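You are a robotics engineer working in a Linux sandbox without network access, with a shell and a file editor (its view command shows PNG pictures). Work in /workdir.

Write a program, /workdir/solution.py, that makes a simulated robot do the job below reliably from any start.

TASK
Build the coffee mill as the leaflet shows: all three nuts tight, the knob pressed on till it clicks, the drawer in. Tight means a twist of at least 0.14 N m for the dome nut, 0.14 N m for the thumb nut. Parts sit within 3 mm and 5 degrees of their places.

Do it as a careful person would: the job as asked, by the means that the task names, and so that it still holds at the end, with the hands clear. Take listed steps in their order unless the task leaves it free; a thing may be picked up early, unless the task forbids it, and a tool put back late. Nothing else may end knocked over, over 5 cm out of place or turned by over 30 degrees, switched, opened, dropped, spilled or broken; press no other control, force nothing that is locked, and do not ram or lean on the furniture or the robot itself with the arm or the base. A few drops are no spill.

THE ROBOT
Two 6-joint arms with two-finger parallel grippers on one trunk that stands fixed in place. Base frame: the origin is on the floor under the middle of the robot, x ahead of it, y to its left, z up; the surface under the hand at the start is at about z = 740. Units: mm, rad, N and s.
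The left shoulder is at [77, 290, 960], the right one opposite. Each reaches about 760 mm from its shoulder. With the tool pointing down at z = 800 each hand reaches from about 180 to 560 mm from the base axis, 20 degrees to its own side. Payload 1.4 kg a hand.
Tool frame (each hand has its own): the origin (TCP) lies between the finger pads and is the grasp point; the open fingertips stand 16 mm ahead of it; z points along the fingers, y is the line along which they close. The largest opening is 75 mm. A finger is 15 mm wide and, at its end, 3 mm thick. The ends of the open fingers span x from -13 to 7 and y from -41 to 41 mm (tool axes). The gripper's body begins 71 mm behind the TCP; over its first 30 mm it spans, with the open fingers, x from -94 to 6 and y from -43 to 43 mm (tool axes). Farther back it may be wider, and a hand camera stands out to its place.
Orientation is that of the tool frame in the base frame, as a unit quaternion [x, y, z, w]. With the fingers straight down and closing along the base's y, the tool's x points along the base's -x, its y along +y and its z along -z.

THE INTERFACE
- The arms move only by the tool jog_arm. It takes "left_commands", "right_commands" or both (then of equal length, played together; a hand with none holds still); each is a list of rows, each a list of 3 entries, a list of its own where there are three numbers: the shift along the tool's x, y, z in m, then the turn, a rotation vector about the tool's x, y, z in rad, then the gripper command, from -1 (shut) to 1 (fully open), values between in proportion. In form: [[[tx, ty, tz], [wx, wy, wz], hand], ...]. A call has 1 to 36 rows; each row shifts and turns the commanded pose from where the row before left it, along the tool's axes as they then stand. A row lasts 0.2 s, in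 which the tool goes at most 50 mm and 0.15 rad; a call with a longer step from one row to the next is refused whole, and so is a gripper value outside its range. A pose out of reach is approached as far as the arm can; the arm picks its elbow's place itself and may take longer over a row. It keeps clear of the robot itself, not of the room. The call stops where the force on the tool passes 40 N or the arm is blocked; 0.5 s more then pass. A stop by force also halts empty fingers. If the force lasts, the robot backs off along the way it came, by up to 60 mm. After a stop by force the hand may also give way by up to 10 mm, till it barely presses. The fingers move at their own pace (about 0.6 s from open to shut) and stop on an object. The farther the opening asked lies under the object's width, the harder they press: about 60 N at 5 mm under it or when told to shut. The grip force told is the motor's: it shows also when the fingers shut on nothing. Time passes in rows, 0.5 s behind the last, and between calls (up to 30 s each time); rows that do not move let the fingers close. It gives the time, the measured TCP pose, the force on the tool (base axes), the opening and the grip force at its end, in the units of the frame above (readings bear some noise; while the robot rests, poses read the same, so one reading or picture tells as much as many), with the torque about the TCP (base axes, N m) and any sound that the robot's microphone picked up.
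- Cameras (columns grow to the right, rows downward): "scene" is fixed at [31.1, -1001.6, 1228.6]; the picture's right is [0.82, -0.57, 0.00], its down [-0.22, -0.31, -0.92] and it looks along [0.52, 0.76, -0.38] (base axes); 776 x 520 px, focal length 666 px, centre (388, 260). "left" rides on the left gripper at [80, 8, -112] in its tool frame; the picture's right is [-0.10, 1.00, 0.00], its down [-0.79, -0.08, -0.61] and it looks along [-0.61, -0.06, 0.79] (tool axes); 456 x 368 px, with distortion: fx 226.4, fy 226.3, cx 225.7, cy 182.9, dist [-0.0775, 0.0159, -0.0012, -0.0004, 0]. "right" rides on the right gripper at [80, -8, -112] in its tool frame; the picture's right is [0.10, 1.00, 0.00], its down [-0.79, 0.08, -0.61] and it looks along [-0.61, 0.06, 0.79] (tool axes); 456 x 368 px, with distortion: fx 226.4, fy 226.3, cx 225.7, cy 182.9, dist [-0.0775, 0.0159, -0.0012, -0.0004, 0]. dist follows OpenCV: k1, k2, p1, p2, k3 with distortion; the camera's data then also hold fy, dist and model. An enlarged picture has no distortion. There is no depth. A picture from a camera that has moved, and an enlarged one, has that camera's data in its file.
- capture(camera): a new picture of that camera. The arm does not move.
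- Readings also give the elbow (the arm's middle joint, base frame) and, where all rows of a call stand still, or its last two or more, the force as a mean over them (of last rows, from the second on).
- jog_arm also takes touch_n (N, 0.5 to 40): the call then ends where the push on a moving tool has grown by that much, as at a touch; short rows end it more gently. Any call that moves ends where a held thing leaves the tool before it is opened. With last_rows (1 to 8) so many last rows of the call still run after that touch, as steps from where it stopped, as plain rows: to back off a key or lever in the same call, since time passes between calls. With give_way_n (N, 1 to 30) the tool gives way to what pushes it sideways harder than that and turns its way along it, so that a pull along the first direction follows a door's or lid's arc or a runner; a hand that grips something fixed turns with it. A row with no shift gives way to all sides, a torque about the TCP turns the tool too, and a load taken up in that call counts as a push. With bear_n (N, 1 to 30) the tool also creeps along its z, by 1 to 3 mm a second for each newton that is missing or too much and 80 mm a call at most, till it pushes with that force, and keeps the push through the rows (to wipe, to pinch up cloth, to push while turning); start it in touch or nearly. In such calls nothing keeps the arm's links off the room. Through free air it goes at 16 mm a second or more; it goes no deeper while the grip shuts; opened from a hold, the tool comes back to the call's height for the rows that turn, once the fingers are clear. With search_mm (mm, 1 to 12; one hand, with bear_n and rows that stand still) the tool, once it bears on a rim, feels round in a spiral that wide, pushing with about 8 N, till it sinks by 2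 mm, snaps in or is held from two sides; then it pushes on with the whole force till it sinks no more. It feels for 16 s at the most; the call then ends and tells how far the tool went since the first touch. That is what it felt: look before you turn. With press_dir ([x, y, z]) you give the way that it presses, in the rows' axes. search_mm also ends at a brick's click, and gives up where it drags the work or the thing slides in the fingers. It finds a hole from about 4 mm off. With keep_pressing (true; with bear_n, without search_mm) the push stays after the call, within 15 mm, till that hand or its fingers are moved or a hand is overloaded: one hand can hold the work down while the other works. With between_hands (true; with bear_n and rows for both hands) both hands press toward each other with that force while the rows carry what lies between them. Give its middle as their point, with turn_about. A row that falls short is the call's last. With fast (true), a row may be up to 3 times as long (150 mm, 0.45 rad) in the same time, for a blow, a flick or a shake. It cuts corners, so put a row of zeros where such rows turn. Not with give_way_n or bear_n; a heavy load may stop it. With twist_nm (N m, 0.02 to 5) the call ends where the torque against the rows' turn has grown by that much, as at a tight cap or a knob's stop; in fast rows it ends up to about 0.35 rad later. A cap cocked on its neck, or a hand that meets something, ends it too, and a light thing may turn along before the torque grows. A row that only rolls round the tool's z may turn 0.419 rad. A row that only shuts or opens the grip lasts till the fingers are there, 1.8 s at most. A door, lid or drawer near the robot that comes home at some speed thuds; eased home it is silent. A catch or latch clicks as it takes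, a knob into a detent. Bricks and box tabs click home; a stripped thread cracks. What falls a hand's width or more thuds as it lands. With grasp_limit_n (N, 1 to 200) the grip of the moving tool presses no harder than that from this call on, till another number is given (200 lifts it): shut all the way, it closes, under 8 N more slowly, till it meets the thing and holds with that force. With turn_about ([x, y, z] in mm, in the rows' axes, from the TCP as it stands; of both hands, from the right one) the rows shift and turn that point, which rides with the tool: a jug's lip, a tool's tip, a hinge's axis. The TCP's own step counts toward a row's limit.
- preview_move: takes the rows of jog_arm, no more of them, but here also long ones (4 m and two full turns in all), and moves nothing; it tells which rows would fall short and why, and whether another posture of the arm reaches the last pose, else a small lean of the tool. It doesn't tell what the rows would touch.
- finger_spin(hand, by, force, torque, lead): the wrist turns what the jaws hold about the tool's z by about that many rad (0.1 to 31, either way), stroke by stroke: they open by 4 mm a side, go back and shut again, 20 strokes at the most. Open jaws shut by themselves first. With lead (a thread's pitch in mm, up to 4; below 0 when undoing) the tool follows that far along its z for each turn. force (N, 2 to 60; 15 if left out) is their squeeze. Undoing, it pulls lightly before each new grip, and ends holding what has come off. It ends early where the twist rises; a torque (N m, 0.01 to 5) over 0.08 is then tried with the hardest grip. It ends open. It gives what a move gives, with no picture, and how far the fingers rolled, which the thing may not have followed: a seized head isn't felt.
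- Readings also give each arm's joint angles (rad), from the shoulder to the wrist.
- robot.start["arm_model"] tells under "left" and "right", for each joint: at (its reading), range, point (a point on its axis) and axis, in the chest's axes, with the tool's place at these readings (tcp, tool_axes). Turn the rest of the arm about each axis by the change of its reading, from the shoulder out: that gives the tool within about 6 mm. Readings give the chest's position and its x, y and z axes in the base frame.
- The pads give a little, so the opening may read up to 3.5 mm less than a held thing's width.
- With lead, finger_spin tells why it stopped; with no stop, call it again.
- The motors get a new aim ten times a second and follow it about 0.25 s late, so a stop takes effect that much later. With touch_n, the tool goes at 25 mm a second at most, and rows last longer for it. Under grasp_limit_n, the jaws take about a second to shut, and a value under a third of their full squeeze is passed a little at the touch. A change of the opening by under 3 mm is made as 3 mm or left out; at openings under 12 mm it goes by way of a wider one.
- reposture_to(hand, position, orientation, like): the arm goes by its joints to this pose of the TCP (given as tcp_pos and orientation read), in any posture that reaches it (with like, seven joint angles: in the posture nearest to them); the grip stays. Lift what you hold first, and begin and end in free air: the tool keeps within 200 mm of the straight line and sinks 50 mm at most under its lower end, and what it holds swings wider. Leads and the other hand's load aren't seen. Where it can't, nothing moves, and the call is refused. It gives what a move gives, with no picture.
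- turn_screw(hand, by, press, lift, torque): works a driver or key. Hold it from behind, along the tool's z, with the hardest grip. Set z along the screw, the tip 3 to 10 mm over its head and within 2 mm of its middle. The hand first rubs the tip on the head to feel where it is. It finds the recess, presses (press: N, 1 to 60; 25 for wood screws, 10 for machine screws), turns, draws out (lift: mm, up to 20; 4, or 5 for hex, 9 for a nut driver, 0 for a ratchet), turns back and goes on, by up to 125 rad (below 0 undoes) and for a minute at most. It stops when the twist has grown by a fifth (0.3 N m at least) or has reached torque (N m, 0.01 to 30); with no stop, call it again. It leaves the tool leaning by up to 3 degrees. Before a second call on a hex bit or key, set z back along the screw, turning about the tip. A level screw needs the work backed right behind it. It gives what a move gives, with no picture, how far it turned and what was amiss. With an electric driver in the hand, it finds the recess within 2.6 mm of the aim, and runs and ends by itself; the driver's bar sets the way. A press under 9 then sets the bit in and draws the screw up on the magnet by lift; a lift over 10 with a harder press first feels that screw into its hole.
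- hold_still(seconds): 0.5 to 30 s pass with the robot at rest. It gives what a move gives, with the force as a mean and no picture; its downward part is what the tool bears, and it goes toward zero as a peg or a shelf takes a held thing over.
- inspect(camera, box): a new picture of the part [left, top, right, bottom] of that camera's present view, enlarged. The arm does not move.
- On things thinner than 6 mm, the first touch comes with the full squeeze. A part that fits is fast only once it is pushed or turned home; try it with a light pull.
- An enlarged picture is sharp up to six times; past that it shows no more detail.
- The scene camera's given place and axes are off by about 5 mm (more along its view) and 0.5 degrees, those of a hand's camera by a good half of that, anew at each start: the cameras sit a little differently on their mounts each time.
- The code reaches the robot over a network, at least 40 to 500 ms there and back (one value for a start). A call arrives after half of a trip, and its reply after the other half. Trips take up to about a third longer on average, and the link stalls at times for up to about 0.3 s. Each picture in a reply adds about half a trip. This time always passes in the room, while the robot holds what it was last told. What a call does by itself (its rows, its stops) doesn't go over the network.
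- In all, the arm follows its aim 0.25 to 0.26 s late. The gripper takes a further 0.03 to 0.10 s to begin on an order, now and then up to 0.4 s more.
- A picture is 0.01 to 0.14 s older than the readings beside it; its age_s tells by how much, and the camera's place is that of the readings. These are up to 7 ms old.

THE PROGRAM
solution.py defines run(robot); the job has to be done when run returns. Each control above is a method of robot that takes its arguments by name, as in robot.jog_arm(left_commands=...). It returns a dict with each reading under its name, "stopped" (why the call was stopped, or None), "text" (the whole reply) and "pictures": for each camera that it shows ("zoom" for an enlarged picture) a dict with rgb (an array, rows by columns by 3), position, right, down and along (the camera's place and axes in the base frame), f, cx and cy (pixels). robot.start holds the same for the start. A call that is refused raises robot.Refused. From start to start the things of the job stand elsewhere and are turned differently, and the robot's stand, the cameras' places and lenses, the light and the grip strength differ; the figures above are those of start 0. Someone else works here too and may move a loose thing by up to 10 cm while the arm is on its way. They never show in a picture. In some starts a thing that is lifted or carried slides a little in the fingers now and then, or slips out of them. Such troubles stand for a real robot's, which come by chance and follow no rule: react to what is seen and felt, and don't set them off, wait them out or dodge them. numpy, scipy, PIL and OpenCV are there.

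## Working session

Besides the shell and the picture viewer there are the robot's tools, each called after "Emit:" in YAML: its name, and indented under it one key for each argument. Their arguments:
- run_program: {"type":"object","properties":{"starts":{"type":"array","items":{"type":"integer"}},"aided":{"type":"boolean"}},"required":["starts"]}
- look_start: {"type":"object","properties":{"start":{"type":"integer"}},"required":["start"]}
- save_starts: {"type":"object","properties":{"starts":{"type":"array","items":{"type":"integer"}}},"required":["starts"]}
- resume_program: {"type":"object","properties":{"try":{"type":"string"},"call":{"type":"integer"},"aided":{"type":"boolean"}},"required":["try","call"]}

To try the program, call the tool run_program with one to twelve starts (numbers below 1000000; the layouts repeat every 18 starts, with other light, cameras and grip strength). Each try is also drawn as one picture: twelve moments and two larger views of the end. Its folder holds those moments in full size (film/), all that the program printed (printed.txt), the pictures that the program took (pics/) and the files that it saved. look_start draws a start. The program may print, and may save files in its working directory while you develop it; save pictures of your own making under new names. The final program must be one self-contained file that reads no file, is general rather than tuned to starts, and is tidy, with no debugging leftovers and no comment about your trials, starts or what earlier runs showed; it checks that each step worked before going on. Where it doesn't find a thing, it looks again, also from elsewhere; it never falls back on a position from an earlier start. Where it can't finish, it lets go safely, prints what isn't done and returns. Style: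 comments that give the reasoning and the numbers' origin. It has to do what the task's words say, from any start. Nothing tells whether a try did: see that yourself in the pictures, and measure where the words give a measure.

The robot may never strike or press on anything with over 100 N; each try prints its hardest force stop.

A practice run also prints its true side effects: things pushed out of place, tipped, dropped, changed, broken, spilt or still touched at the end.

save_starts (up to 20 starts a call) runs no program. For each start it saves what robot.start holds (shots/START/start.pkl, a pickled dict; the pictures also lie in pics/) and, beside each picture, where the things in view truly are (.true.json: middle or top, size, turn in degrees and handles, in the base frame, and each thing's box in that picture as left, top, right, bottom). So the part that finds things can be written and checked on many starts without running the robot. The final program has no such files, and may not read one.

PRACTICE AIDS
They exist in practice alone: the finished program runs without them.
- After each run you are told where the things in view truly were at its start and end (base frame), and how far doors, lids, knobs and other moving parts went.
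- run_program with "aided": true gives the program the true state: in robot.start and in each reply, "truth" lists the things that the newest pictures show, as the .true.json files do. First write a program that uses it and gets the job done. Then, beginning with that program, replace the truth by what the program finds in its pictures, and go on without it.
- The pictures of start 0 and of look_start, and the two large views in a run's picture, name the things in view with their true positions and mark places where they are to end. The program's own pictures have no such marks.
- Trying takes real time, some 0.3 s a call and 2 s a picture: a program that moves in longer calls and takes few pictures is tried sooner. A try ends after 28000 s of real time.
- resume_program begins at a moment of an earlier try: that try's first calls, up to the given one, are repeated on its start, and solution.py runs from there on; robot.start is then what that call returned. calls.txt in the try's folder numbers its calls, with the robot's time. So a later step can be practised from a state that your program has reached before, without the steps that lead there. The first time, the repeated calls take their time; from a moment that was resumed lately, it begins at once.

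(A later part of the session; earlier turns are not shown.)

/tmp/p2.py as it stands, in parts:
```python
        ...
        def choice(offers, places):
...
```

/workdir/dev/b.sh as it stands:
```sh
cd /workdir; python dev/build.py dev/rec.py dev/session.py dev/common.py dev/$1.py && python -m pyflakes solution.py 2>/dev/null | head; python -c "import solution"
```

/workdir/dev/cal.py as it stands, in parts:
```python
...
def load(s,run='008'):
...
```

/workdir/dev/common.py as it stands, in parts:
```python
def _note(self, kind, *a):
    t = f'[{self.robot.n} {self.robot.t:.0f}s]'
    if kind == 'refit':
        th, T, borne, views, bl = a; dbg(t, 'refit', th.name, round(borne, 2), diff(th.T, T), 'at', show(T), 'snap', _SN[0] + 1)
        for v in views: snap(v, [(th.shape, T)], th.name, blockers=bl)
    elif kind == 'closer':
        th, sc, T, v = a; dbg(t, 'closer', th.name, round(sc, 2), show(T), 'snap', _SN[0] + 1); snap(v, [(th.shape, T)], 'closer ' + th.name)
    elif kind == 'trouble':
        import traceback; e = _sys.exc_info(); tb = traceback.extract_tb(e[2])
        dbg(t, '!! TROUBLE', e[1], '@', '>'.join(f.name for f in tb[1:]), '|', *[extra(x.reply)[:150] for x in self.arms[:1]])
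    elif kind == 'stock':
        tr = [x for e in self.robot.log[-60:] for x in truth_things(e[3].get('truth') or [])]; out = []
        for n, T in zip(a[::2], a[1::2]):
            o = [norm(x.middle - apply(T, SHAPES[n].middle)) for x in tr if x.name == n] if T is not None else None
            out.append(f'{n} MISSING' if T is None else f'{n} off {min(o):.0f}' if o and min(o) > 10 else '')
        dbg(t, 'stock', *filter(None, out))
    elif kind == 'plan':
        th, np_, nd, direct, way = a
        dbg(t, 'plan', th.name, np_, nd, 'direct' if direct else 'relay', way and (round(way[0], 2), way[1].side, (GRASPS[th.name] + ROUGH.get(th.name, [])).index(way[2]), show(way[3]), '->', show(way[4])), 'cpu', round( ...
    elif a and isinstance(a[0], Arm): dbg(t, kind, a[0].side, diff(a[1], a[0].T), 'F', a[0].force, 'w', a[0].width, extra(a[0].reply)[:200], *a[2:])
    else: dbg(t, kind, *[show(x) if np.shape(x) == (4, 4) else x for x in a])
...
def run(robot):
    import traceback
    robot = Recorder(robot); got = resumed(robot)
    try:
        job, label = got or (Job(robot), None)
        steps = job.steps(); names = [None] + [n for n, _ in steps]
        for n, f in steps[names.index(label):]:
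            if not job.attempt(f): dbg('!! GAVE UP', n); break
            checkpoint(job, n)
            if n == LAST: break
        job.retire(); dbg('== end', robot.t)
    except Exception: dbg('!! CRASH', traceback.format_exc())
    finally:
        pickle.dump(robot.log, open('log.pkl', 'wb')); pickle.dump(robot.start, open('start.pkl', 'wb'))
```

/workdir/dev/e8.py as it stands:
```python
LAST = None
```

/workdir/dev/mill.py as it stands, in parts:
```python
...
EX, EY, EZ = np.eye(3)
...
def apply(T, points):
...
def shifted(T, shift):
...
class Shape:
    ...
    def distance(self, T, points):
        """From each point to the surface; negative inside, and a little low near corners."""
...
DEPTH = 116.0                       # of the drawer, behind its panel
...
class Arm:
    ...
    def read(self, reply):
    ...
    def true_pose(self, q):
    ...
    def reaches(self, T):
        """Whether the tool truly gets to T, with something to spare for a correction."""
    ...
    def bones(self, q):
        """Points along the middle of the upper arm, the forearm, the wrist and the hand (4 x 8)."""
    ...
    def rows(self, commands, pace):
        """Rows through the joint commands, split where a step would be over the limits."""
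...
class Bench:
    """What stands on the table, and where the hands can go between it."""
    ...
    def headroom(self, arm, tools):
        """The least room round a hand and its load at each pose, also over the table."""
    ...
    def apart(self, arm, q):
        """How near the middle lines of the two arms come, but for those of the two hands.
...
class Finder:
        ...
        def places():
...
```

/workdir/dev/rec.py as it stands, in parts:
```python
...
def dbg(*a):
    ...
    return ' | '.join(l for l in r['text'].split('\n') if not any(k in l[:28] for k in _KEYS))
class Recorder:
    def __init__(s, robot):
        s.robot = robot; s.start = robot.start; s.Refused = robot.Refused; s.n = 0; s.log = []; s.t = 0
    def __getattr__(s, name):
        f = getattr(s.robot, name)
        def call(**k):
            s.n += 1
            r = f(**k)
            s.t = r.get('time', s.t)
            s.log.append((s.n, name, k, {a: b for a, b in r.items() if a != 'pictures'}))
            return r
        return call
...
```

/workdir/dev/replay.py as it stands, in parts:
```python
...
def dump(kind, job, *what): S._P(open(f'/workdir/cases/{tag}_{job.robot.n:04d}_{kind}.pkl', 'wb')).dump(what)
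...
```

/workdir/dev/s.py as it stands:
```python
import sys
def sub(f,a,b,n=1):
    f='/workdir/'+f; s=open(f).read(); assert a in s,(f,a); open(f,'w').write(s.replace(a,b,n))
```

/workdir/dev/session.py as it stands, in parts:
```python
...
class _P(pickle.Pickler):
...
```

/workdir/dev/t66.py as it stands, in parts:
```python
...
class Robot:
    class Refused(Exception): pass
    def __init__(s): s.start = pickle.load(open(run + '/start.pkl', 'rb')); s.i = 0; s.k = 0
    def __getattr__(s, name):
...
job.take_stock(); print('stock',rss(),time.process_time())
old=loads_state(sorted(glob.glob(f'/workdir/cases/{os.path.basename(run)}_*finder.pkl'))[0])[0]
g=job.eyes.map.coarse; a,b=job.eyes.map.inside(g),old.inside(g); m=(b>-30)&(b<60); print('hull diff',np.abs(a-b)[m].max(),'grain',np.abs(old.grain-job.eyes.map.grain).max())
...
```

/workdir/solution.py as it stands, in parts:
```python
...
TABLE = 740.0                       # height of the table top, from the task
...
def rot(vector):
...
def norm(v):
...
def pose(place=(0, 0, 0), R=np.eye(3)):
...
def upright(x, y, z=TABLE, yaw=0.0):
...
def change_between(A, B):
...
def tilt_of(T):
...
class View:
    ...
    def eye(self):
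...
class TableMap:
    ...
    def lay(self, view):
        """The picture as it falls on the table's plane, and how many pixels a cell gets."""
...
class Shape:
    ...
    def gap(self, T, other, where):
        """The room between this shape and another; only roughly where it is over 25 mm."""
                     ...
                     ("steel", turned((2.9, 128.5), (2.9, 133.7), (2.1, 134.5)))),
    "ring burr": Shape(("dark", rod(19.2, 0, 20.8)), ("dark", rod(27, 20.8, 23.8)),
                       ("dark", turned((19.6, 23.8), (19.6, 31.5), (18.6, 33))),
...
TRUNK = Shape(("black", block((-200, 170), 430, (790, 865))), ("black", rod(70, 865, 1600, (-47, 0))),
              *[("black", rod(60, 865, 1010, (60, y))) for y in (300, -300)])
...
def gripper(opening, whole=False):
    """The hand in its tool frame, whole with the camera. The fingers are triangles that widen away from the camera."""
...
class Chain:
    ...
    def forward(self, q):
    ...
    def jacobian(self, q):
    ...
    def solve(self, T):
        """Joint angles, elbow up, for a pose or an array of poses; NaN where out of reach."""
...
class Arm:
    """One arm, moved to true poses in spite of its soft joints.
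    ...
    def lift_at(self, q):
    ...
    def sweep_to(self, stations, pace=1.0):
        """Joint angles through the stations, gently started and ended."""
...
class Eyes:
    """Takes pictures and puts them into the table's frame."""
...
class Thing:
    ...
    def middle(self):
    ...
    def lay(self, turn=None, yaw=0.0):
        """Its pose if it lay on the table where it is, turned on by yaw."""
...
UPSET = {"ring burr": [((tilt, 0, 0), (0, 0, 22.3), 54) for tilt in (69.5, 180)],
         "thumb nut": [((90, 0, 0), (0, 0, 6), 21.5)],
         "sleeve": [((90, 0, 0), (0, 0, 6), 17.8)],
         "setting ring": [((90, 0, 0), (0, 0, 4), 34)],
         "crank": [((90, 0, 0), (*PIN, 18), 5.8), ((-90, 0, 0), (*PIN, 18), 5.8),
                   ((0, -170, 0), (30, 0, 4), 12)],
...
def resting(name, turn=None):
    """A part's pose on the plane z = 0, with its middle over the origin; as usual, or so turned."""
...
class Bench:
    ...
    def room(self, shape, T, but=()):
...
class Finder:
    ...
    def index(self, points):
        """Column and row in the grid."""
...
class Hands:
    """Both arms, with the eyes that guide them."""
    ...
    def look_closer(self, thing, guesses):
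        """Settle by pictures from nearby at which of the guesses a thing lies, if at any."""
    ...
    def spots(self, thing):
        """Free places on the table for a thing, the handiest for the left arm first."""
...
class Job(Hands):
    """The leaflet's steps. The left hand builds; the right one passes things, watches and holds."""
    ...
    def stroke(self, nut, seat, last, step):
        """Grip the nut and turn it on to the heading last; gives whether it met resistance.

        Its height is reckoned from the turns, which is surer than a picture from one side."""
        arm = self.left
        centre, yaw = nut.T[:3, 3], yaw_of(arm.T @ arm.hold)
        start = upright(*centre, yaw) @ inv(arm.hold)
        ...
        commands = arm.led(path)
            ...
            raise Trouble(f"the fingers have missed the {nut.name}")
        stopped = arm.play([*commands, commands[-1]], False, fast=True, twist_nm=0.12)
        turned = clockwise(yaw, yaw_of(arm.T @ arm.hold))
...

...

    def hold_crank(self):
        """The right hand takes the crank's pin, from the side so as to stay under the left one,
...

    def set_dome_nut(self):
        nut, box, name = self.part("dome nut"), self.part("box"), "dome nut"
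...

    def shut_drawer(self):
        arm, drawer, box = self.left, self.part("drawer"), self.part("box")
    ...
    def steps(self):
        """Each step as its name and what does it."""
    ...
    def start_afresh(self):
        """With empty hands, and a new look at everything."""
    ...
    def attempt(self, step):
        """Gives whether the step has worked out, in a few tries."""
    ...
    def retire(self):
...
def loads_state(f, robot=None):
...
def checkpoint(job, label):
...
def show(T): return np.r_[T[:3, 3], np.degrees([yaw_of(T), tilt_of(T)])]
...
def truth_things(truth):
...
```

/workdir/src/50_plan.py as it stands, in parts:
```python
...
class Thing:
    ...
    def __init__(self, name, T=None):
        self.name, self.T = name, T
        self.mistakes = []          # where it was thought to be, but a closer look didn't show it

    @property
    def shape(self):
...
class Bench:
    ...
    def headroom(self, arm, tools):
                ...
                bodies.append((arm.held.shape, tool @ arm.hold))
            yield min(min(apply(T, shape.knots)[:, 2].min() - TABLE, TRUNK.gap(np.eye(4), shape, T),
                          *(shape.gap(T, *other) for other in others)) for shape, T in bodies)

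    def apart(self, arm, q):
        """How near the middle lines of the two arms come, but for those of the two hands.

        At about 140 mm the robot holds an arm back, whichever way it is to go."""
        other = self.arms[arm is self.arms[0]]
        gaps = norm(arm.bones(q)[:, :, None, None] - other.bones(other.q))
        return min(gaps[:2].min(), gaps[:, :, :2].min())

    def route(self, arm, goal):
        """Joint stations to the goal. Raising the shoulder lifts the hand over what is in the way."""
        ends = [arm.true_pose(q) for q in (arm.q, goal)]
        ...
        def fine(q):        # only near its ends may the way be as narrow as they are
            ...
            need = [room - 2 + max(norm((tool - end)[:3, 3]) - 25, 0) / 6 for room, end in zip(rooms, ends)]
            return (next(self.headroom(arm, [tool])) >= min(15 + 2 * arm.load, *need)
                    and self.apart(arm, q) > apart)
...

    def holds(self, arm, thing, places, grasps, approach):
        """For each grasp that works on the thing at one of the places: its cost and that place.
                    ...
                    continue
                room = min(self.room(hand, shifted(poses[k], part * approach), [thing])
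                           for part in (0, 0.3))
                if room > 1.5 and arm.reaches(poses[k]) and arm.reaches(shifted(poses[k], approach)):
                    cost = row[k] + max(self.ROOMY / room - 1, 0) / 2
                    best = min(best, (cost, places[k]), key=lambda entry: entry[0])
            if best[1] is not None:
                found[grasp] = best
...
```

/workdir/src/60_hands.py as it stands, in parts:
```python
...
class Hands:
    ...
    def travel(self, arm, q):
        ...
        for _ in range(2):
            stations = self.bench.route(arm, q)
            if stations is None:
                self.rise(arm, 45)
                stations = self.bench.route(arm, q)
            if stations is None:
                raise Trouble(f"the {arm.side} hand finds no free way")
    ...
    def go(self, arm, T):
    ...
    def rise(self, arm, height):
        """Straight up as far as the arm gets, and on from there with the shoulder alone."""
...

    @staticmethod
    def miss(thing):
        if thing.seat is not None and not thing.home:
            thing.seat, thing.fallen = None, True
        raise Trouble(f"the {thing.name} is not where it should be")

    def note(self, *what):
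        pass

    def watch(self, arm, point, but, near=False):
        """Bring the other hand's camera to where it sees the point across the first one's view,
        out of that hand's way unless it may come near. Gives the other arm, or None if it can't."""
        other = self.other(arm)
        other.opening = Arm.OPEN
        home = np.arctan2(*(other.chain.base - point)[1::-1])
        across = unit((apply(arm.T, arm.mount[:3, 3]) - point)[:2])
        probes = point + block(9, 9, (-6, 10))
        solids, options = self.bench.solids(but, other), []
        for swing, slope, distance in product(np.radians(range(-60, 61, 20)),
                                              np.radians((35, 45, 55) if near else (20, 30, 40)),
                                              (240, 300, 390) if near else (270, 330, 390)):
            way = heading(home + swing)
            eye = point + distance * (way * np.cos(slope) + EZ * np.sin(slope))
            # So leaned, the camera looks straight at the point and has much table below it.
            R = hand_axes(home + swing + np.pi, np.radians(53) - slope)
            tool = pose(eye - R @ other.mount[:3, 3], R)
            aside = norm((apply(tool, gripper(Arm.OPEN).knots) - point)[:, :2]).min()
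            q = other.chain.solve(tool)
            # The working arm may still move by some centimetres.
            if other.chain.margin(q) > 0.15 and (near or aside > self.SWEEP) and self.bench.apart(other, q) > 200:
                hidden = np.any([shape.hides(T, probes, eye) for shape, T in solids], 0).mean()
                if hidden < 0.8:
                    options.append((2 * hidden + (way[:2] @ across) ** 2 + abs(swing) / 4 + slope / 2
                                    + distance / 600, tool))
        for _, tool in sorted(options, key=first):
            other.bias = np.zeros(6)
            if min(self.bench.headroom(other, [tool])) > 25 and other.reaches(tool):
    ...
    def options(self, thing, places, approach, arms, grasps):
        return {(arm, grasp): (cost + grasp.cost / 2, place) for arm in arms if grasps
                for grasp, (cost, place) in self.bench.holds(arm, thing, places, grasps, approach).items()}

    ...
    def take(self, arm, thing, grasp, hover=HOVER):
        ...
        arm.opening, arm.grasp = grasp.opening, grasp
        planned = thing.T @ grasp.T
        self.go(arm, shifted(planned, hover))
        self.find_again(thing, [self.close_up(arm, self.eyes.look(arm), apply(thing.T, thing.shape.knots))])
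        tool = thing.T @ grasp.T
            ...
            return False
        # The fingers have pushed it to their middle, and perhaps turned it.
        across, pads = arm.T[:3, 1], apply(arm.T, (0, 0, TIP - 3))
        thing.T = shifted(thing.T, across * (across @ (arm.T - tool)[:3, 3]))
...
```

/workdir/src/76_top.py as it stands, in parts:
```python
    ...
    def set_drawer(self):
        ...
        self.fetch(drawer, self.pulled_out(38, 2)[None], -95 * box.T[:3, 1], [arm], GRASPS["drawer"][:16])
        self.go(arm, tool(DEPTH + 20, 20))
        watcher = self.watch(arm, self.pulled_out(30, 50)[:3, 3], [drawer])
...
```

```bash
cd /workdir && export OMP_NUM_THREADS=1 OPENBLAS_NUM_THREADS=1 && cat > dev/mock.py <<'E'
"""mock.py START [fail rate] [seed]: the whole job on an ideal robot with ideal eyes, to find slips of the pen"""
import sys, os, glob, pickle, random, time, traceback; sys.path.insert(0,'/workdir')
import solution as S
from solution import *
start=sys.argv[1]; rate=float(sys.argv[2]) if len(sys.argv)>2 else 0; random.seed(int(sys.argv[3]) if len(sys.argv)>3 else 0)
run=sorted(glob.glob(f'/workdir/runs/*_start{start}/start.pkl'))[-1][:-10]
table,views,tr,_=loads_state(sorted(glob.glob(f'/workdir/cases/{os.path.basename(run)}_*finder.pkl'))[0]); del views
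os.makedirs('/tmp/mock',exist_ok=True); os.chdir('/tmp/mock')
chance=lambda p=1: random.random()<rate*p
class Robot:
    class Refused(Exception): pass
    def __init__(s):
        s.start=pickle.load(open(run+'/start.pkl','rb')); s.t=0; s.state={}; s.twists=0
    def hold_still(s,seconds): return s.reply()
    def reply(s,stopped=None,text='',torque=0):
        r={'time':s.t,'stopped':stopped,'text':text}
        for side,(q,c,w) in s.state.items():
            T=job.arms[side=='right'].chain.forward(q)
            r.update({f'{side}_joint angles':np.insert(q,2,0),f'{side}_tcp_pos':T[:3,3],f'{side}_orientation':Rotation.from_matrix(T[:3,:3]).as_quat(),f'{side}_grip_width':w,f'{side}_wrist_force':np.zeros(3),f'{side}_wrist_torque':np.array([0,0,torque])})
        return r
    def jog_arm(s,left_commands=None,right_commands=None,**o):
        side='left' if left_commands else 'right'; arm=job.arms[side=='right']; rows=left_commands or right_commands; ch=arm.chain
        q,c,w=s.state[side]; T=ch.forward(c); k=3 if o.get('fast') else 1; assert len(rows)<=36
        callers=[f.name for f in traceback.extract_stack()]
        for t,r,g in rows:
            assert norm(np.array(t))<=0.05*k and norm(np.array(r))<=0.15*k,(t,r,callers)
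            T=T@pose(np.array(t)*1000,rot(r))
            for _ in range(3): c=c+np.linalg.solve(ch.jacobian(c),change_between(ch.forward(c),T))
            eff=c-arm.lift_at(c); q=np.clip(q,eff-Arm.BAND,eff+Arm.BAND); s.t+=0.2
        s.t+=0.8; stopped=None; torque=0
        if g>-1: w=(g+1)*37.5
        elif w>0.1 and (w>arm.width-0.01) and ('take' in callers or 'hold_crank' in callers): w=arm.grasp.width-1.8
        elif 'stroke' in callers or 'set_dome_nut' in callers[-4:] and 'grip' in callers: w=19.5 if not chance(0.1) else 5
        elif 'shut_drawer' in callers: w=0
        elif arm.held and 'travel' in callers and chance(): w=0
        if 'twist_nm' in o:
            s.twists+=1
            if s.twists%17==0: stopped='twist'; c=q.copy()
        if 'tighten' in callers: torque=0.45
        if 'caught' in callers and not chance(5): q=s.state[side][0]
        if 'creep' in callers and 'enter' in callers and s.jam: q=s.state[side][0]
        s.state[side]=(q,c,w)
        return s.reply(stopped,'heard: snap' if 'push' in callers and random.random()<0.5 else '',torque)
    jam=False
class V: located=True
Eyes.look=lambda s,arm: V; Hands.close_up=lambda s,*a: V
S.fit=lambda shape,T,*a,**k: (T,0.1 if chance(0.3) else 0.8); S.agreement=lambda *a,**k: np.zeros(1)
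def seek_thing(th,*a):
    if th.fallen and th.name in UPSET and random.random()<0.4 and not th.upset and not getattr(th,'done',0): th.done=1; return 0.8,th.lay(random.choice(UPSET[th.name])[0])
    if th.fallen and all(abs(th.lay(t)[2,2]-th.T[2,2])>0.001 for t in [None]+[e[0] for e in UPSET.get(th.name,[])]):
        return 0.8,th.lay((69.5,0,0) if th.name=='ring burr' and tilt_of(th.T)>1.3 else None)
    return 0.1 if chance() else 0.8,th.T
S.seek_thing=seek_thing; S.snap=lambda *a,**k: None
_e=Job.enter
def enter(s,*a,**k):
    Robot.jam=chance(2)
    try: return _e(s,*a,**k)
    finally: Robot.jam=False
Job.enter=enter
def take_stock(s):
    if not s.bench.things:
        pool=truth_things(tr)
        for th in s.stock[:]:
            o=[x for x in pool if x.name==th.name]
            if o: th.T=o[0].T; pool.remove(o[0])
        s.stock[4].T=upright(*(s.stock[0].T[:2,3]+[0,140]))
    for th in s.stock[1:]:
        if th.seat is not None: th.T=s.stock[0].T@th.seat
        elif th.fallen or th.T is None or th.T[2,3]>TABLE+45:
            th.T=upright(450,-100)@resting(th.name) if th.T is None else th.T
            th.T=th.lay(); s.bench.things=[t for t in s.stock if t.T is not None]
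            if s.bench.room(th.shape,th.T,[th])<3: th.T=pose(s.spots(th)[60])@resting(th.name)
            s.look_closer(th,[th.T])
    s.bench.things=[t for t in s.stock if t.T is not None]
Hands.take_stock=take_stock
robot=Recorder(Robot()); job=Job(robot); job.eyes.map=table
for arm in job.arms: robot.robot.state[arm.side]=(arm.q.copy(),arm.q.copy(),75.)
for n,f in job.steps():
    t0=robot.t; ok=job.attempt(f); print(n,ok,round(robot.t-t0),end='; ',flush=True)
    if not ok: break
job.retire(); print('\nend',round(robot.t),'cpu',round(time.process_time()))
print(''.join(l[:200]+'\n' for l in open('out.txt') if '!!' in l))
E
python - <<'E'
import sys; sys.path.insert(0,'dev')
from s import sub
sub('dev/common.py',"""    elif kind == 'stock':""","""    elif kind == 'turning over': dbg(t, '== turning over', *a[:4], show(a[4]))
    elif kind == 'stock':""")
sub('dev/common.py',"""        for n, f in steps[names.index(label):]:
            if not job.attempt(f): dbg('!! GAVE UP', n); break
            checkpoint(job, n)
            if n == LAST: break
        job.retire(); dbg('== end', robot.t)
""","""        skip = False
        try:
            for n, f in steps[names.index(label):]:
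                if skip and 'drawer' not in n: continue
                if not job.attempt(f):
                    dbg('!! GAVE UP', n); skip = 'thumb' not in n
                    if n in ('box', 'drawer'): break
                    try: job.start_afresh()
                    except Trouble: break
                else: checkpoint(job, n)
                _trim()
                if n == LAST: break
        except Cap: dbg('!! CAP')
        robot.cap = 1e18
        job.retire(); dbg('== end', robot.t)
""")
sub('dev/rec.py',"""class Recorder:
    def __init__(s, robot):
""","""class Cap(BaseException): pass
def _trim():
    import ctypes; ctypes.CDLL('libc.so.6').malloc_trim(0)
def _now():
    open('.now', 'w').write('x'); return __import__('os').path.getmtime('.now')
class Recorder:
    def __init__(s, robot):
        s.cap = _now() + 60 * MINUTES
""")
sub('dev/rec.py',"""            s.n += 1
""","""            if s.n % 10 == 0 and _now() > s.cap: raise Cap
            if s.n % 20 == 0: _trim()
            s.n += 1
""")
E
echo 'LAST = None
MINUTES = 88' > dev/e8.py; sh dev/b.sh e8; timeout 500 python dev/mock.py 60
```

```text
box True 133; spindle True 55; ring burr True 57; hopper True 77; Trying again: the thumb nut does not get tight.
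Trying again: the thumb nut does not get tight.
Trying again: the thumb nut does not get tight.
Trying again: the thumb nut does not get tight.
Trying again: the thumb nut does not get tight.
Trying again: the thumb nut does not get tight.
first thumb nut False 1485; 
end 1822 cpu 32
[251 594s] !! TROUBLE the thumb nut does not get tight @ <lambda>>set_thumb_nut>run_down | 

[345 841s] !! TROUBLE the thumb nut does not get tight @ <lambda>>set_thumb_nut>run_down | 

[438 1083s] !! TROUBLE the thumb nut does not get tight @ <lambda>>set_thumb_nut>run_down | 

[531 1324s] !! TROUBLE the thumb nut does not get tight @ <lambda>>set_thumb_nut>run_down | 

[624 1565s] !! TROUBLE the thumb nut does not get tight @ <lambda>>set_thumb_nut>run_down | 

[717 1807s] !! TROUBLE the thumb nut does not get tight @ <lambda>>set_thumb_nut>run_down | 
```

```bash
cd /workdir && export OMP_NUM_THREADS=1 OPENBLAS_NUM_THREADS=1 && python - <<'E'
import sys; sys.path.insert(0,'dev')
from s import sub
sub('dev/mock.py',"        for t,r,g in rows:\n","        if 'twist_nm' in o and (s.twists+1)%6==0: rows=rows[:4]\n        for t,r,g in rows:\n")
sub('dev/mock.py',"s.twists%17==0","s.twists%6==0")
E
timeout 280 python dev/mock.py 60 & timeout 280 python dev/mock.py 62 > /tmp/m2.txt 2>&1; wait; cat /tmp/m2.txt
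```

```text
box True 133; spindle True 55; ring burr True 57; hopper True 77; Trying again: the thumb nut is not down on its seat.
Trying again: the thumb nut is not down on its seat.
first thumb nut True 291; Trying again: the thumb nut is not down on its seat.
Trying again: the thumb nut is not down on its seat.
second thumb nut True 328; lid True 46; sleeve True 60; setting ring True 54; crank True 108; Trying again: the dome nut is not down on the crank.
dome nut True 286; knob True 135; Trying again: the left hand finds no free way.
drawer True 139; closing of the drawer True 27; 
end 1802 cpu 54
[224 519s] !! TROUBLE the thumb nut is not down on its seat @ <lambda>>set_thumb_nut>leave_nut | 

[260 611s] !! TROUBLE the thumb nut is not down on its seat @ <lambda>>set_thumb_nut>leave_nut | 

[320 769s] !! TROUBLE the thumb nut is not down on its seat @ <lambda>>set_thumb_nut>leave_nut | 

[355 858s] !! TROUBLE the thumb nut is not down on its seat @ <lambda>>set_thumb_nut>leave_nut | 

[571 1365s] !! TROUBLE the dome nut is not down on the crank @ set_dome_nut | 

[694 1685s] !! TROUBLE the left hand finds no free way @ set_drawer>go>travel | 


box True 187; spindle True 91; ring burr True 58; hopper True 71; Trying again: the thumb nut is not down on its seat.
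Trying again: the thumb nut is not down on its seat.
first thumb nut True 292; Trying again: the thumb nut is not down on its seat.
Trying again: the thumb nut is not down on its seat.
second thumb nut True 279; lid True 47; sleeve True 57; setting ring True 58; crank True 119; Trying again: the dome nut is not down on the crank.
dome nut True 321; knob True 133; Trying again: the left hand finds no free way.
drawer True 138; closing of the drawer True 27; 
end 1882 cpu 54
[224 519s] !! TROUBLE the thumb nut is not down on its seat @ <lambda>>set_thumb_nut>leave_nut | 

[260 611s] !! TROUBLE the thumb nut is not down on its seat @ <lambda>>set_thumb_nut>leave_nut | 

[320 769s] !! TROUBLE the thumb nut is not down on its seat @ <lambda>>set_thumb_nut>leave_nut | 

[355 858s] !! TROUBLE the thumb nut is not down on its seat @ <lambda>>set_thumb_nut>leave_nut | 

[571 1365s] !! TROUBLE the dome nut is not down on the crank @ set_dome_nut | 

[694 1685s] !! TROUBLE the left hand finds no free way @ set_drawer>go>travel | 

[732 1769s] !! TROUBLE the left hand finds no free way @ set_drawer>go>travel | 
```

```bash
cd /workdir && export OMP_NUM_THREADS=1 OPENBLAS_NUM_THREADS=1 && python - <<'E'
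import sys; sys.path.insert(0,'dev')
from s import sub
sub('dev/mock.py',"s.twists%6==0","s.twists%N==0")
sub('dev/mock.py',"(s.twists+1)%6==0","(s.twists+1)%N==0")
sub('dev/mock.py',"class V:","N=17\nclass V:")
sub('dev/mock.py',"robot=Recorder(Robot())","""_r=Bench.route
def route(s,arm,goal):
    got=_r(s,arm,goal)
    if got is None:
        print('\\nno route',arm.side,arm.held and arm.held.name,arm.q,goal,show(arm.T),show(arm.true_pose(goal)),'rooms',list(s.headroom(arm,[arm.T,arm.true_pose(goal)])),s.apart(arm,arm.q),s.apart(arm,goal))
        S._P(open('/tmp/noroute.pkl','wb')).dump((job,arm.side,goal))
    return got
Bench.route=route
robot=Recorder(Robot())""")
sub('dev/mock.py',"os.makedirs('/tmp/mock',exist_ok=True); os.chdir('/tmp/mock')","d=f'/tmp/mock{start}'; os.makedirs(d,exist_ok=True); os.chdir(d)")
sub('dev/mock.py',"S._P(open('/tmp/noroute.pkl','wb')).dump((job,arm.side,goal))","keep=dict(job.__dict__); S._P(open(f'/tmp/noroute{start}.pkl','wb')).dump((s,arm,goal))")
E
timeout 280 python dev/mock.py 60 & timeout 280 python dev/mock.py 62 > /tmp/m2.txt 2>&1; wait; cat /tmp/m2.txt
```

```text
box True 133; spindle True 55; ring burr True 57; hopper True 77; first thumb nut True 224; second thumb nut True 268; lid True 53; sleeve True 60; setting ring True 54; crank True 107; dome nut True 270; 
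no route left knob [0.87 0.7  1.67 0.15 1.69 0.17] [0.06 0.9  1.29 1.29 2.16 1.72] [396.27 -75.94 802.1  141.99 145.07] [452.36 331.8  803.24 -96.44 142.02] rooms [np.float32(17.557983), np.float32(13.983372)] 397.8355730650366 618.2284028734236
knob True 143; 
no route left drawer [0.8  0.95 1.07 1.12 1.57 1.33] [-0.15  0.38  2.08  0.68  1.57  0.12] [ 357.68  -67.95  818.24 -150.    179.91] [ 332.91  336.71  811.48 -164.23  179.98] rooms [np.float64(27.31799554881482), np.float32(16.800003)] 406.9506400117669 622.4598704102083

no route left drawer [0.8  0.92 0.95 1.27 1.57 1.33] [-0.15  0.38  2.08  0.68  1.57  0.12] [ 357.64  -67.91  863.22 -150.    179.9 ] [ 332.91  336.71  811.48 -164.23  179.98] rooms [np.float64(27.188753605455446), np.float32(16.800003)] 395.48105408961686 622.4598704102083
Trying again: the left hand finds no free way.
drawer True 138; closing of the drawer True 27; 
end 1670 cpu 49
[638 1555s] !! TROUBLE the left hand finds no free way @ set_drawer>go>travel | 


box True 187; spindle True 91; ring burr True 58; hopper True 71; first thumb nut True 225; second thumb nut True 226; lid True 53; sleeve True 56; setting ring True 57; crank True 119; dome nut True 304; knob True 123; 
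no route left drawer [0.8  0.95 1.07 1.12 1.57 1.33] [-0.15  0.37  2.09  0.68  1.57  0.12] [ 357.51  -67.85  818.24 -150.    179.91] [ 331.46  336.79  811.48 -164.12  179.97] rooms [np.float64(25.479511666755755), np.float32(16.800003)] 406.8719767521428 622.3973027850292

no route left drawer [0.8  0.91 0.95 1.27 1.57 1.33] [-0.15  0.37  2.09  0.68  1.57  0.12] [ 357.47  -67.81  863.22 -150.    179.9 ] [ 331.46  336.79  811.48 -164.12  179.97] rooms [np.float64(25.34050409839638), np.float32(16.800003)] 395.39422541527983 622.3973027850292
Trying again: the left hand finds no free way.
drawer True 139; closing of the drawer True 27; 
end 1740 cpu 47
[668 1626s] !! TROUBLE the left hand finds no free way @ set_drawer>go>travel | 
```

```bash
cd /workdir && export OMP_NUM_THREADS=1 OPENBLAS_NUM_THREADS=1 && cat > /tmp/q.py <<'E'
import sys; sys.path.insert(0,'/workdir')
from solution import *
s,arm,goal=loads_state(sys.argv[1])
print([(t.name,t.middle.round()) for t in s.things if t.seat is None or t.name=='crank'])
ends = [arm.true_pose(q) for q in (arm.q, goal)]
rooms = list(s.headroom(arm, ends))
for lifts in [(0,0),(0.25,0.25),(0.45,0.45),(0.75,0.45),(0.45,0.75),(0.75,0.75)]:
    stations = [arm.q - np.eye(6)[1] * lifts[0], goal - np.eye(6)[1] * lifts[1], goal]
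    out=[]
    path=arm.sweep_to(stations, 0.6)
    for k,q in enumerate(path):
        tool=arm.true_pose(q); need = min(15+2*arm.load,*[room - 2 + max(norm((tool - end)[:3, 3]) - 25, 0) / 6 for room, end in zip(rooms, ends)])
        h=next(s.headroom(arm,[tool]))
        if h<need:
            bodies=[('hand',gripper(round(arm.opening),True),tool),('load',arm.held.shape,tool@arm.hold)]
            w=min([(sh.gap(T,t.shape,t.T),n,t.name) for n,sh,T in bodies for t in s.things if t is not arm.held]+[(TRUNK.gap(np.eye(4),sh,T),n,'trunk') for n,sh,T in bodies])
            out.append(f'{k}/{len(path)} {tool[:3,3].round()} {h:.0f}<{need:.0f} {w[1]}-{w[2]}')
    print(lifts,out[:2],out[-1:],len(out))
E
python /tmp/q.py /tmp/noroute60.pkl
```

```text
[('box', array([366., 130., 794.])), ('drawer', array([ 360., -120.,  845.])), ('stand', array([532., 190., 746.])), ('crank', array([326., 119., 923.]))]
(0, 0) ['5/20 [406.  43. 853.] -1<17 load-box', '6/20 [411.  67. 850.] -6<17 load-box'] ['18/20 [338. 332. 813.] 10<15 load-box'] 14
(0.25, 0.25) ['13/29 [429. 110. 942.] 10<17 load-setting ring', '14/29 [430. 133. 937.] 3<17 load-setting ring'] ['25/29 [350. 339. 850.] 14<17 load-box'] 13
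(0.45, 0.45) ['18/35 [ 426.  149. 1010.] 12<17 load-dome nut', '19/35 [ 426.  172. 1002.] 5<17 load-dome nut'] ['31/35 [351. 339. 851.] 14<17 load-box'] 10
(0.75, 0.45) ['31/42 [397. 291. 974.] 14<17 load-dome nut', '36/42 [362. 341. 891.] 11<17 load-box'] ['38/42 [351. 339. 850.] 14<17 load-box'] 4
(0.45, 0.75) ['32/38 [363. 341. 892.] 11<17 load-box', '33/38 [357. 340. 871.] 12<17 load-box'] ['34/38 [351. 339. 851.] 14<17 load-box'] 3
(0.75, 0.75) ['37/43 [363. 341. 893.] 11<17 load-box', '38/43 [358. 341. 872.] 12<17 load-box'] ['39/43 [351. 339. 851.] 14<17 load-box'] 3
```

```bash
cd /workdir && export OMP_NUM_THREADS=1 OPENBLAS_NUM_THREADS=1 && python - <<'E'
import sys; sys.path.insert(0,'dev')
from s import sub
sub('src/50_plan.py','''    def route(self, arm, goal):
        """Joint stations to the goal. Raising the shoulder lifts the hand over what is in the way."""''','''    def route(self, arm, goal, wanted):
        """Joint stations to the goal, with the wanted room round the hand and its load. Raising the
        shoulder lifts them over what is in the way."""''')
sub('src/50_plan.py','min(15 + 2 * arm.load, *need)','min(wanted, *need)')
sub('src/60_hands.py','''            stations = self.bench.route(arm, q)
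            if stations is None:
                self.rise(arm, 45)
                stations = self.bench.route(arm, q)
''','''            wanted = 15 + 2 * arm.load      # the arm sags under a load
            stations = self.bench.route(arm, q, wanted)
            if stations is None:
                self.rise(arm, 45)
                stations = self.bench.route(arm, q, wanted) or self.bench.route(arm, q, wanted / 2)
''')
sub('src/76_top.py','self.go(arm, tool(DEPTH + 20, 20))','self.go(arm, tool(DEPTH + (30 if arm.reaches(tool(DEPTH + 30, 25)) else 18), 25))')
sub('dev/mock.py','def route(s,arm,goal):\n    got=_r(s,arm,goal)','def route(s,arm,goal,wanted):\n    got=_r(s,arm,goal,wanted)')
sub('dev/mock.py',"print('\\nno route',arm.side","print('\\nno route',round(wanted),arm.side")
E
sh dev/b.sh e8; (for s in 54 55 57 59; do timeout 280 python dev/mock.py $s; done > /tmp/m1.txt 2>&1) & for s in 60 62 68 69; do timeout 280 python dev/mock.py $s; done > /tmp/m2.txt 2>&1; wait; cat /tmp/m1.txt /tmp/m2.txt | cut -c1-330
```

```text
box True 199; spindle True 89; ring burr True 52; hopper True 75; first thumb nut True 256; second thumb nut True 231; lid True 52; sleeve True 56; setting ring True 56; crank True 111; dome nut True 309; knob True 131; drawer True 104; closing of the drawer True 27; 
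end 1756 cpu 43

box True 171; spindle True 51; ring burr True 57; hopper True 70; first thumb nut True 226; second thumb nut True 264; lid True 52; sleeve True 56; setting ring True 59; crank True 70; dome nut True 271; knob True 137; drawer True 99; closing of the drawer True 27; 
end 1616 cpu 39

box True 158; spindle True 53; ring burr True 66; hopper True 68; first thumb nut True 261; second thumb nut True 266; lid True 54; sleeve True 57; setting ring True 61; crank True 104; dome nut True 271; knob True 134; drawer True 110; closing of the drawer True 27; 
end 1698 cpu 40

box True 132; spindle True 88; ring burr True 57; hopper True 73; first thumb nut True 257; second thumb nut True 258; lid True 52; sleeve True 57; setting ring True 53; crank True 118; dome nut True 305; knob True 127; drawer True 99; closing of the drawer True 27; 
end 1710 cpu 40

box True 133; spindle True 55; ring burr True 57; hopper True 77; first thumb nut True 224; second thumb nut True 268; lid True 53; sleeve True 60; setting ring True 54; crank True 107; dome nut True 270; 
no route 15 left knob [0.87 0.7  1.67 0.15 1.69 0.17] [0.06 0.9  1.29 1.29 2.16 1.72] [396.27 -75.94 802.1  141.99 145.07] [452.36 331.8  803.24 -96.44 142.02] rooms [np.float32(17.557983), np.float32(13.983372)] 397.8355730650366 618.2284028734236
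knob True 143; drawer True 101; closing of the drawer True 27; 
end 1633 cpu 44

box True 187; spindle True 91; ring burr True 58; hopper True 71; first thumb nut True 225; second thumb nut True 226; lid True 53; sleeve True 56; setting ring True 57; crank True 119; dome nut True 304; knob True 123; drawer True 101; closing of the drawer True 27; 
end 1702 cpu 39

box True 125; spindle True 89; ring burr True 54; hopper True 72; first thumb nut True 255; second thumb nut True 225; lid True 59; sleeve True 72; setting ring True 66; crank True 114; dome nut True 271; 
no route 15 left None [-1.3   0.1   1.6   1.4   1.57 -0.  ] [ 0.85  0.54  2.1  -0.34  1.57 -0.36] [ 130.84  553.51 1007.6  -105.78  177.94] [381.03 -46.2  802.4  102.46 133.64] rooms [np.float64(53.630026216791805), np.float32(8.812256)] 638.504401122946 413.4335261359683

no route 15 left None [-1.3  -0.    1.52  1.47  1.57 -0.  ] [ 0.85  0.54  2.1  -0.34  1.57 -0.36] [ 128.28  544.37 1052.27 -105.79  171.71] [381.08 -46.26 802.46 102.45 133.61] rooms [np.float64(33.688864107416805), np.float32(8.773468)] 638.504401122946 413.4335261359683

no route 8 left None [-1.3  -0.    1.52  1.47  1.57 -0.  ] [ 0.85  0.54  2.1  -0.34  1.57 -0.36] [ 128.28  544.37 1052.27 -105.79  171.71] [381.08 -46.26 802.46 102.45 133.61] rooms [np.float64(33.688864107416805), np.float32(8.773468)] 638.504401122946 413.4335261359683
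Trying again: the left hand finds no free way.

no route 15 left None [-1.3  -0.    1.52  1.47  1.57 -0.  ] [ 0.85  0.54  2.1  -0.34  1.57 -0.36] [ 128.28  544.37 1052.27 -105.79  171.71] [381.03 -46.2  802.4  102.46 133.64] rooms [np.float64(33.688864107416805), np.float32(8.812256)] 638.504401122946 413.43787847278753

no route 15 left None [-1.3  -0.19  1.52  1.47  1.57 -0.  ] [ 0.85  0.54  2.1  -0.34  1.57 -0.36] [ 121.99  521.88 1095.16 -105.79  160.97] [381.03 -46.2  802.4  102.46 133.64] rooms [np.float64(32.754476900385555), np.float32(8.812256)] 612.2478658599091 413.43787847278753

no route 8 left None [-1.3  -0.19  1.52  1.47  1.57 -0.  ] [ 0.85  0.54  2.1  -0.34  1.57 -0.36] [ 121.99  521.88 1095.16 -105.79  160.97] [381.03 -46.2  802.4  102.46 133.64] rooms [np.float64(32.754476900385555), np.float32(8.812256)] 612.2478658599091 413.43787847278753
Trying again: the left hand finds no free way.

no route 15 left None [-1.3  -0.19  1.52  1.47  1.57 -0.  ] [ 0.85  0.54  2.1  -0.34  1.57 -0.36] [ 121.99  521.88 1095.16 -105.79  160.97] [381.03 -46.2  802.4  102.46 133.64] rooms [np.float64(32.754476900385555), np.float32(8.812256)] 612.2478658599091 413.4378784727876

no route 15 left None [-1.3  -0.41  1.52  1.47  1.57 -0.  ] [ 0.85  0.54  2.1  -0.34  1.57 -0.36] [ 112.64  488.51 1136.11 -105.81  149.08] [381.03 -46.2  802.4  102.46 133.64] rooms [np.float64(64.65474545507305), np.float32(8.812256)] 559.9385536770202 413.4378784727876

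no route 8 left None [-1.3  -0.41  1.52  1.47  1.57 -0.  ] [ 0.85  0.54  2.1  -0.34  1.57 -0.36] [ 112.64  488.51 1136.11 -105.81  149.08] [381.03 -46.2  802.4  102.46 133.64] rooms [np.float64(64.65474545507305), np.float32(8.812256)] 559.9385536770202 413.4378784727876
Trying again: the left hand finds no free way.

no route 15 left None [-1.3  -0.41  1.52  1.47  1.57 -0.  ] [ 0.85  0.54  2.1  -0.34  1.57 -0.36] [ 112.64  488.51 1136.11 -105.81  149.08] [381.03 -46.2  802.4  102.46 133.64] rooms [np.float64(64.65474545507305), np.float32(8.812256)] 559.9385536770202 413.4378784727877

no route 15 left None [-1.3  -0.66  1.52  1.47  1.57 -0.  ] [ 0.85  0.54  2.1  -0.34  1.57 -0.36] [  98.91  439.47 1173.69 -105.84  134.89] [381.03 -46.2  802.4  102.46 133.64] rooms [np.float64(86.89986264257305), np.float32(8.812256)] 503.1642475284922 413.4378784727877

no route 8 left None [-1.3  -0.66  1.52  1.47  1.57 -0.  ] [ 0.85  0.54  2.1  -0.34  1.57 -0.36] [  98.91  439.47 1173.69 -105.84  134.89] [381.03 -46.2  802.4  102.46 133.64] rooms [np.float64(86.89986264257305), np.float32(8.812256)] 503.1642475284922 413.4378784727877
Trying again: the left hand finds no free way.

no route 15 left None [-1.3  -0.66  1.52  1.47  1.57 -0.  ] [ 0.85  0.54  2.1  -0.34  1.57 -0.36] [  98.91  439.47 1173.69 -105.84  134.89] [381.03 -46.2  802.4  102.46 133.64] rooms [np.float64(86.89986264257305), np.float32(8.812256)] 503.1642475284922 413.4378784727879

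no route 15 left None [-1.3  -1.01  1.52  1.47  1.57 -0.  ] [ 0.85  0.54  2.1  -0.34  1.57 -0.36] [  76.74  360.31 1202.41 -105.97  115.04] [381.03 -46.2  802.4  102.46 133.64] rooms [np.float64(78.8089812949168), np.float32(8.812256)] 439.61259937133286 413.4378784727879

no route 8 left None [-1.3  -1.01  1.52  1.47  1.57 -0.  ] [ 0.85  0.54  2.1  -0.34  1.57 -0.36] [  76.74  360.31 1202.41 -105.97  115.04] [381.03 -46.2  802.4  102.46 133.64] rooms [np.float64(78.8089812949168), np.float32(8.812256)] 439.61259937133286 413.4378784727879
Trying again: the left hand finds no free way.

no route 15 left None [-1.3  -1.01  1.52  1.47  1.57 -0.  ] [ 0.85  0.54  2.1  -0.34  1.57 -0.36] [  76.74  360.31 1202.41 -105.97  115.04] [381.03 -46.2  802.4  102.46 133.64] rooms [np.float64(78.8089812949168), np.float32(8.812256)] 439.61259937133286 413.4378784727877

no route 15 left None [-1.3  -1.51  1.52  1.47  1.57 -0.  ] [ 0.85  0.54  2.1  -0.34  1.57 -0.36] [  43.55  241.84 1191.92   76.36   86.17] [381.03 -46.2  802.4  102.46 133.64] rooms [np.float32(-27.308996), np.float32(8.812256)] 363.1782121980763 413.4378784727877

no route 8 left None [-1.3  -1.51  1.52  1.47  1.57 -0.  ] [ 0.85  0.54  2.1  -0.34  1.57 -0.36] [  43.55  241.84 1191.92   76.36   86.17] [381.03 -46.2  802.4  102.46 133.64] rooms [np.float32(-27.308996), np.float32(8.812256)] 363.1782121980763 413.4378784727877
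Trying again: the left hand finds no free way.
knob False 83; While drawing the hands back: a pose is out of the left arm's reach.

end 1489 cpu 68
[590 1452s] !! TROUBLE the left hand finds no free way @ press_knob>see_to>set_knob>bring>fetch>pick>take>go>travel | 

[593 1458s] !! TROUBLE the left hand finds no free way @ press_knob>see_to>set_knob>bring>fetch>pick>take>go>travel | 

[596 1464s] !! TROUBLE the left hand finds no free way @ press_knob>see_to>set_knob>bring>fetch>pick>take>go>travel | 

[599 1470s] !! TROUBLE the left hand finds no free way @ press_knob>see_to>set_knob>bring>fetch>pick>take>go>travel | 

[602 1476s] !! TROUBLE the left hand finds no free way @ press_knob>see_to>set_knob>bring>fetch>pick>take>go>travel | 

[605 1485s] !! TROUBLE the left hand finds no free way @ press_knob>see_to>set_knob>bring>fetch>pick>take>go>travel | 



no route 16 left setting ring [0.64 1.03 1.1  0.4  1.97 0.52] [-0.39  0.41  2.26 -0.24  1.49 -0.1 ] [557.47 -13.87 796.71 179.95 140.06] [ 442.89  448.09  797.61 -165.    140.  ] rooms [np.float32(22.827507), np.float64(34.880674083475206)] 498.5723813035613 626.9465575717044
box True 224; spindle True 89; ring burr True 53; hopper True 76; first thumb nut True 228; second thumb nut True 231; lid True 55; sleeve True 58; setting ring True 57; crank True 106; dome nut True 308; knob True 132; drawer True 100; closing of the drawer True 27; 
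end 1751 cpu 35
```

```bash
cd /workdir && export OMP_NUM_THREADS=1 OPENBLAS_NUM_THREADS=1 && python - <<'E'
import sys; sys.path.insert(0,'dev')
from s import sub
f='src/50_plan.py'
s=open(f).read()
a=s.index('    def route(self'); b=s.index('    def holds(self')
s=s[:a]+'''    @staticmethod
    def exits(arm, q):
        """Ways up from some joint angles, each as its cost and stations: by raising the shoulder,
        if need be after going straight up or straight back."""
        T = arm.true_pose(q)
        for shift in (0 * EZ, 50 * EZ, 130 * EZ, -80 * T[:3, 2]):
            tools = [shifted(T, part * shift) for part in (0.5, 1) if shift.any()]
            if all(map(arm.reaches, tools)):
                stations = [q, *map(arm.angles, tools)]
                for lift in (0, 0.06, 0.14, 0.25, 0.45, 0.75):
                    if lift == 0 or stations[-1][1] - lift > -0.65:
                        yield lift + norm(shift) / 150, stations + [stations[-1] - np.eye(6)[1] * lift]

    def route(self, arm, goal, wanted):
        """Joint stations to the goal, with the wanted room round the hand and its load."""
        ends = [arm.true_pose(q) for q in (arm.q, goal)]
        rooms = list(self.headroom(arm, ends))
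        apart = min(165, self.apart(arm, arm.q) - 3, self.apart(arm, goal) - 3)

        @lru_cache(maxsize=None)
        def fine(*q):       # only near its ends may the way be as narrow as they are
            tool = arm.true_pose(np.array(q))
            need = [room - 2 + max(norm((tool - end)[:3, 3]) - 25, 0) / 6 for room, end in zip(rooms, ends)]
            return next(self.headroom(arm, [tool])) >= min(wanted, *need) and self.apart(arm, np.array(q)) > apart

        def free(stations):     # tested at about every 25 mm that the hand goes
            return all(fine(*q) for a, b in zip(stations, stations[1:]) for q in np.linspace(
                a, b, int(norm((b - a) * [450, 450, 400, 250, 180, 100]) / 25) + 2)[1:])

        pairs = product(self.exits(arm, arm.q), self.exits(arm, goal))
        for (_, out), (_, back) in sorted(pairs, key=lambda pair: pair[0][0] + pair[1][0]):
            if free(out) and free(back) and free([out[-1], back[-1]]):
                return out[1:] + back[::-1]
        return None

'''+s[b:]
open(f,'w').write(s)
sub(f,'''            yield min(min(apply(T, shape.knots)[:, 2].min() - TABLE, TRUNK.gap(np.eye(4), shape, T),
                          *(shape.gap(T, *other) for other in others)) for shape, T in bodies)
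''','''            yield min(min(apply(T, shape.knots)[:, 2].min() - TABLE, TRUNK.gap(np.eye(4), shape, T),
                          self.arm_room(arm, tool), *(shape.gap(T, *other) for other in others))
                      for shape, T in bodies)

    def arm_room(self, arm, tool):
        """Between the mill and the forearm and wrist, which are about 70 mm thick."""
        points = arm.bones(arm.chain.solve(tool))[1:3].reshape(-1, 3)
        points = points[points[:, 2] < TABLE + 290]
        return min([np.inf] + [thing.shape.distance(thing.T, points).min() - 35 for thing in self.things
                               if len(points) and (thing.seat is not None or thing.name == "box")])
''')
sub(f,'''                room = min(self.room(hand, shifted(poses[k], part * approach), [thing])
                           for part in (0, 0.3))
                if room > 1.5 and arm.reaches(poses[k]) and arm.reaches(shifted(poses[k], approach)):
                    cost = row[k] + max(self.ROOMY / room - 1, 0) / 2
                    best = min(best, (cost, places[k]), key=lambda entry: entry[0])
''','''                way = [shifted(poses[k], part * approach) for part in (0, 0.3, 1)]
                room = min(self.arm_room(arm, way[0]), *(self.room(hand, T, [thing]) for T in way))
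                if room > 1.5 and arm.reaches(way[0]) and arm.reaches(way[-1]):
                    roofed = self.room(hand, shifted(way[-1], 70 * EZ), [thing]) < 0
                    best = min(best, (row[k] + max(self.ROOMY / room - 1, 0) / 2 + roofed, places[k]), key=first)
''')
sub(f,'''        self.mistakes = []          # where it was thought to be, but a closer look didn't show it
''','''        self.mistakes = []          # where it was thought to be, but a closer look didn't show it
        self.tried = []             # the arms and grasps that have failed to take it
''')
f='src/60_hands.py'
sub(f,'''            stations = self.bench.route(arm, q, wanted)
            if stations is None:
                self.rise(arm, 45)
                stations = self.bench.route(arm, q, wanted) or self.bench.route(arm, q, wanted / 2)
''','''            stations = self.bench.route(arm, q, wanted) or self.bench.route(arm, q, wanted / 3)
''')
sub(f,'''        return {(arm, grasp): (cost + grasp.cost / 2, place) for arm in arms if grasps
''','''        return {(arm, grasp): (cost + grasp.cost / 2 + thing.tried.count((arm, grasp)) / 3, place)
                for arm in arms if grasps
''')
sub(f,'''        planned = thing.T @ grasp.T
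''','''        planned = thing.T @ grasp.T
        thing.tried.append((arm, grasp))
''')
sub(f,'''        # The fingers have pushed it to their middle, and perhaps turned it.
''','''        thing.tried.pop()
        # The fingers have pushed it to their middle, and perhaps turned it.
''')
E
sh dev/b.sh e8; (for s in 54 55 57 59; do timeout 280 python dev/mock.py $s; done > /tmp/m1.txt 2>&1) & for s in 60 62 68 69; do timeout 280 python dev/mock.py $s; done > /tmp/m2.txt 2>&1; wait; cat /tmp/m1.txt /tmp/m2.txt | cut -c1-330
```

```text
box True 199; spindle True 90; ring burr True 52; hopper True 77; first thumb nut True 257; second thumb nut True 227; lid True 52; sleeve True 55; setting ring True 56; crank True 111; dome nut True 307; knob True 128; drawer True 104; closing of the drawer True 27; 
end 1749 cpu 65

box True 171; spindle True 51; ring burr True 57; hopper True 70; first thumb nut True 226; second thumb nut True 264; lid True 52; sleeve True 56; setting ring True 59; crank True 70; dome nut True 271; knob True 137; drawer True 99; closing of the drawer True 27; 
end 1616 cpu 61

box True 159; spindle True 53; ring burr True 66; hopper True 68; first thumb nut True 261; second thumb nut True 266; lid True 54; sleeve True 57; setting ring True 61; crank True 104; dome nut True 271; knob True 134; drawer True 110; closing of the drawer True 27; 
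end 1699 cpu 55

box True 132; spindle True 88; ring burr True 57; hopper True 73; first thumb nut True 257; second thumb nut True 258; lid True 52; sleeve True 57; setting ring True 54; crank True 118; dome nut True 305; knob True 127; drawer True 99; closing of the drawer True 27; 
end 1711 cpu 59

box True 133; spindle True 55; ring burr True 57; hopper True 77; first thumb nut True 224; second thumb nut True 268; lid True 53; sleeve True 60; setting ring True 54; crank True 107; dome nut True 270; knob True 142; drawer True 101; closing of the drawer True 27; 
end 1632 cpu 63

box True 187; spindle True 91; ring burr True 58; hopper True 71; first thumb nut True 225; second thumb nut True 226; lid True 53; sleeve True 56; setting ring True 57; crank True 119; dome nut True 304; knob True 123; drawer True 101; closing of the drawer True 27; 
end 1702 cpu 70

box True 125; spindle True 88; ring burr True 54; hopper True 72; first thumb nut True 255; second thumb nut True 225; lid True 59; sleeve True 72; setting ring True 66; crank True 114; dome nut True 271; 
no route 15 left None [-1.3   0.1   1.6   1.4   1.57 -0.  ] [ 0.88  0.59  1.9  -0.02  1.64 -0.33] [ 130.84  553.51 1007.6  -105.78  177.94] [381.56 -47.82 803.35 106.53 142.89] rooms [np.float64(53.630026216791805), np.float32(11.486057)] 638.504401121685 397.8924934131887

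no route 15 left knob [ 0.88  0.59  1.9  -0.02  1.64 -0.33] [0.17 0.14 1.88 1.13 0.85 1.55] [381.49 -47.65 802.66 106.61 142.95] [ 332.87  108.88  995.54 -100.74  138.99] rooms [np.float32(11.797241), np.float32(23.999998)] 397.88701259307834 506.08480336481455
knob True 131; drawer True 101; closing of the drawer True 27; 
end 1667 cpu 58

box True 222; spindle True 89; ring burr True 53; hopper True 76; first thumb nut True 228; second thumb nut True 231; lid True 55; sleeve True 58; setting ring True 57; crank True 106; dome nut True 308; knob True 135; drawer True 100; closing of the drawer True 27; 
end 1752 cpu 52
```

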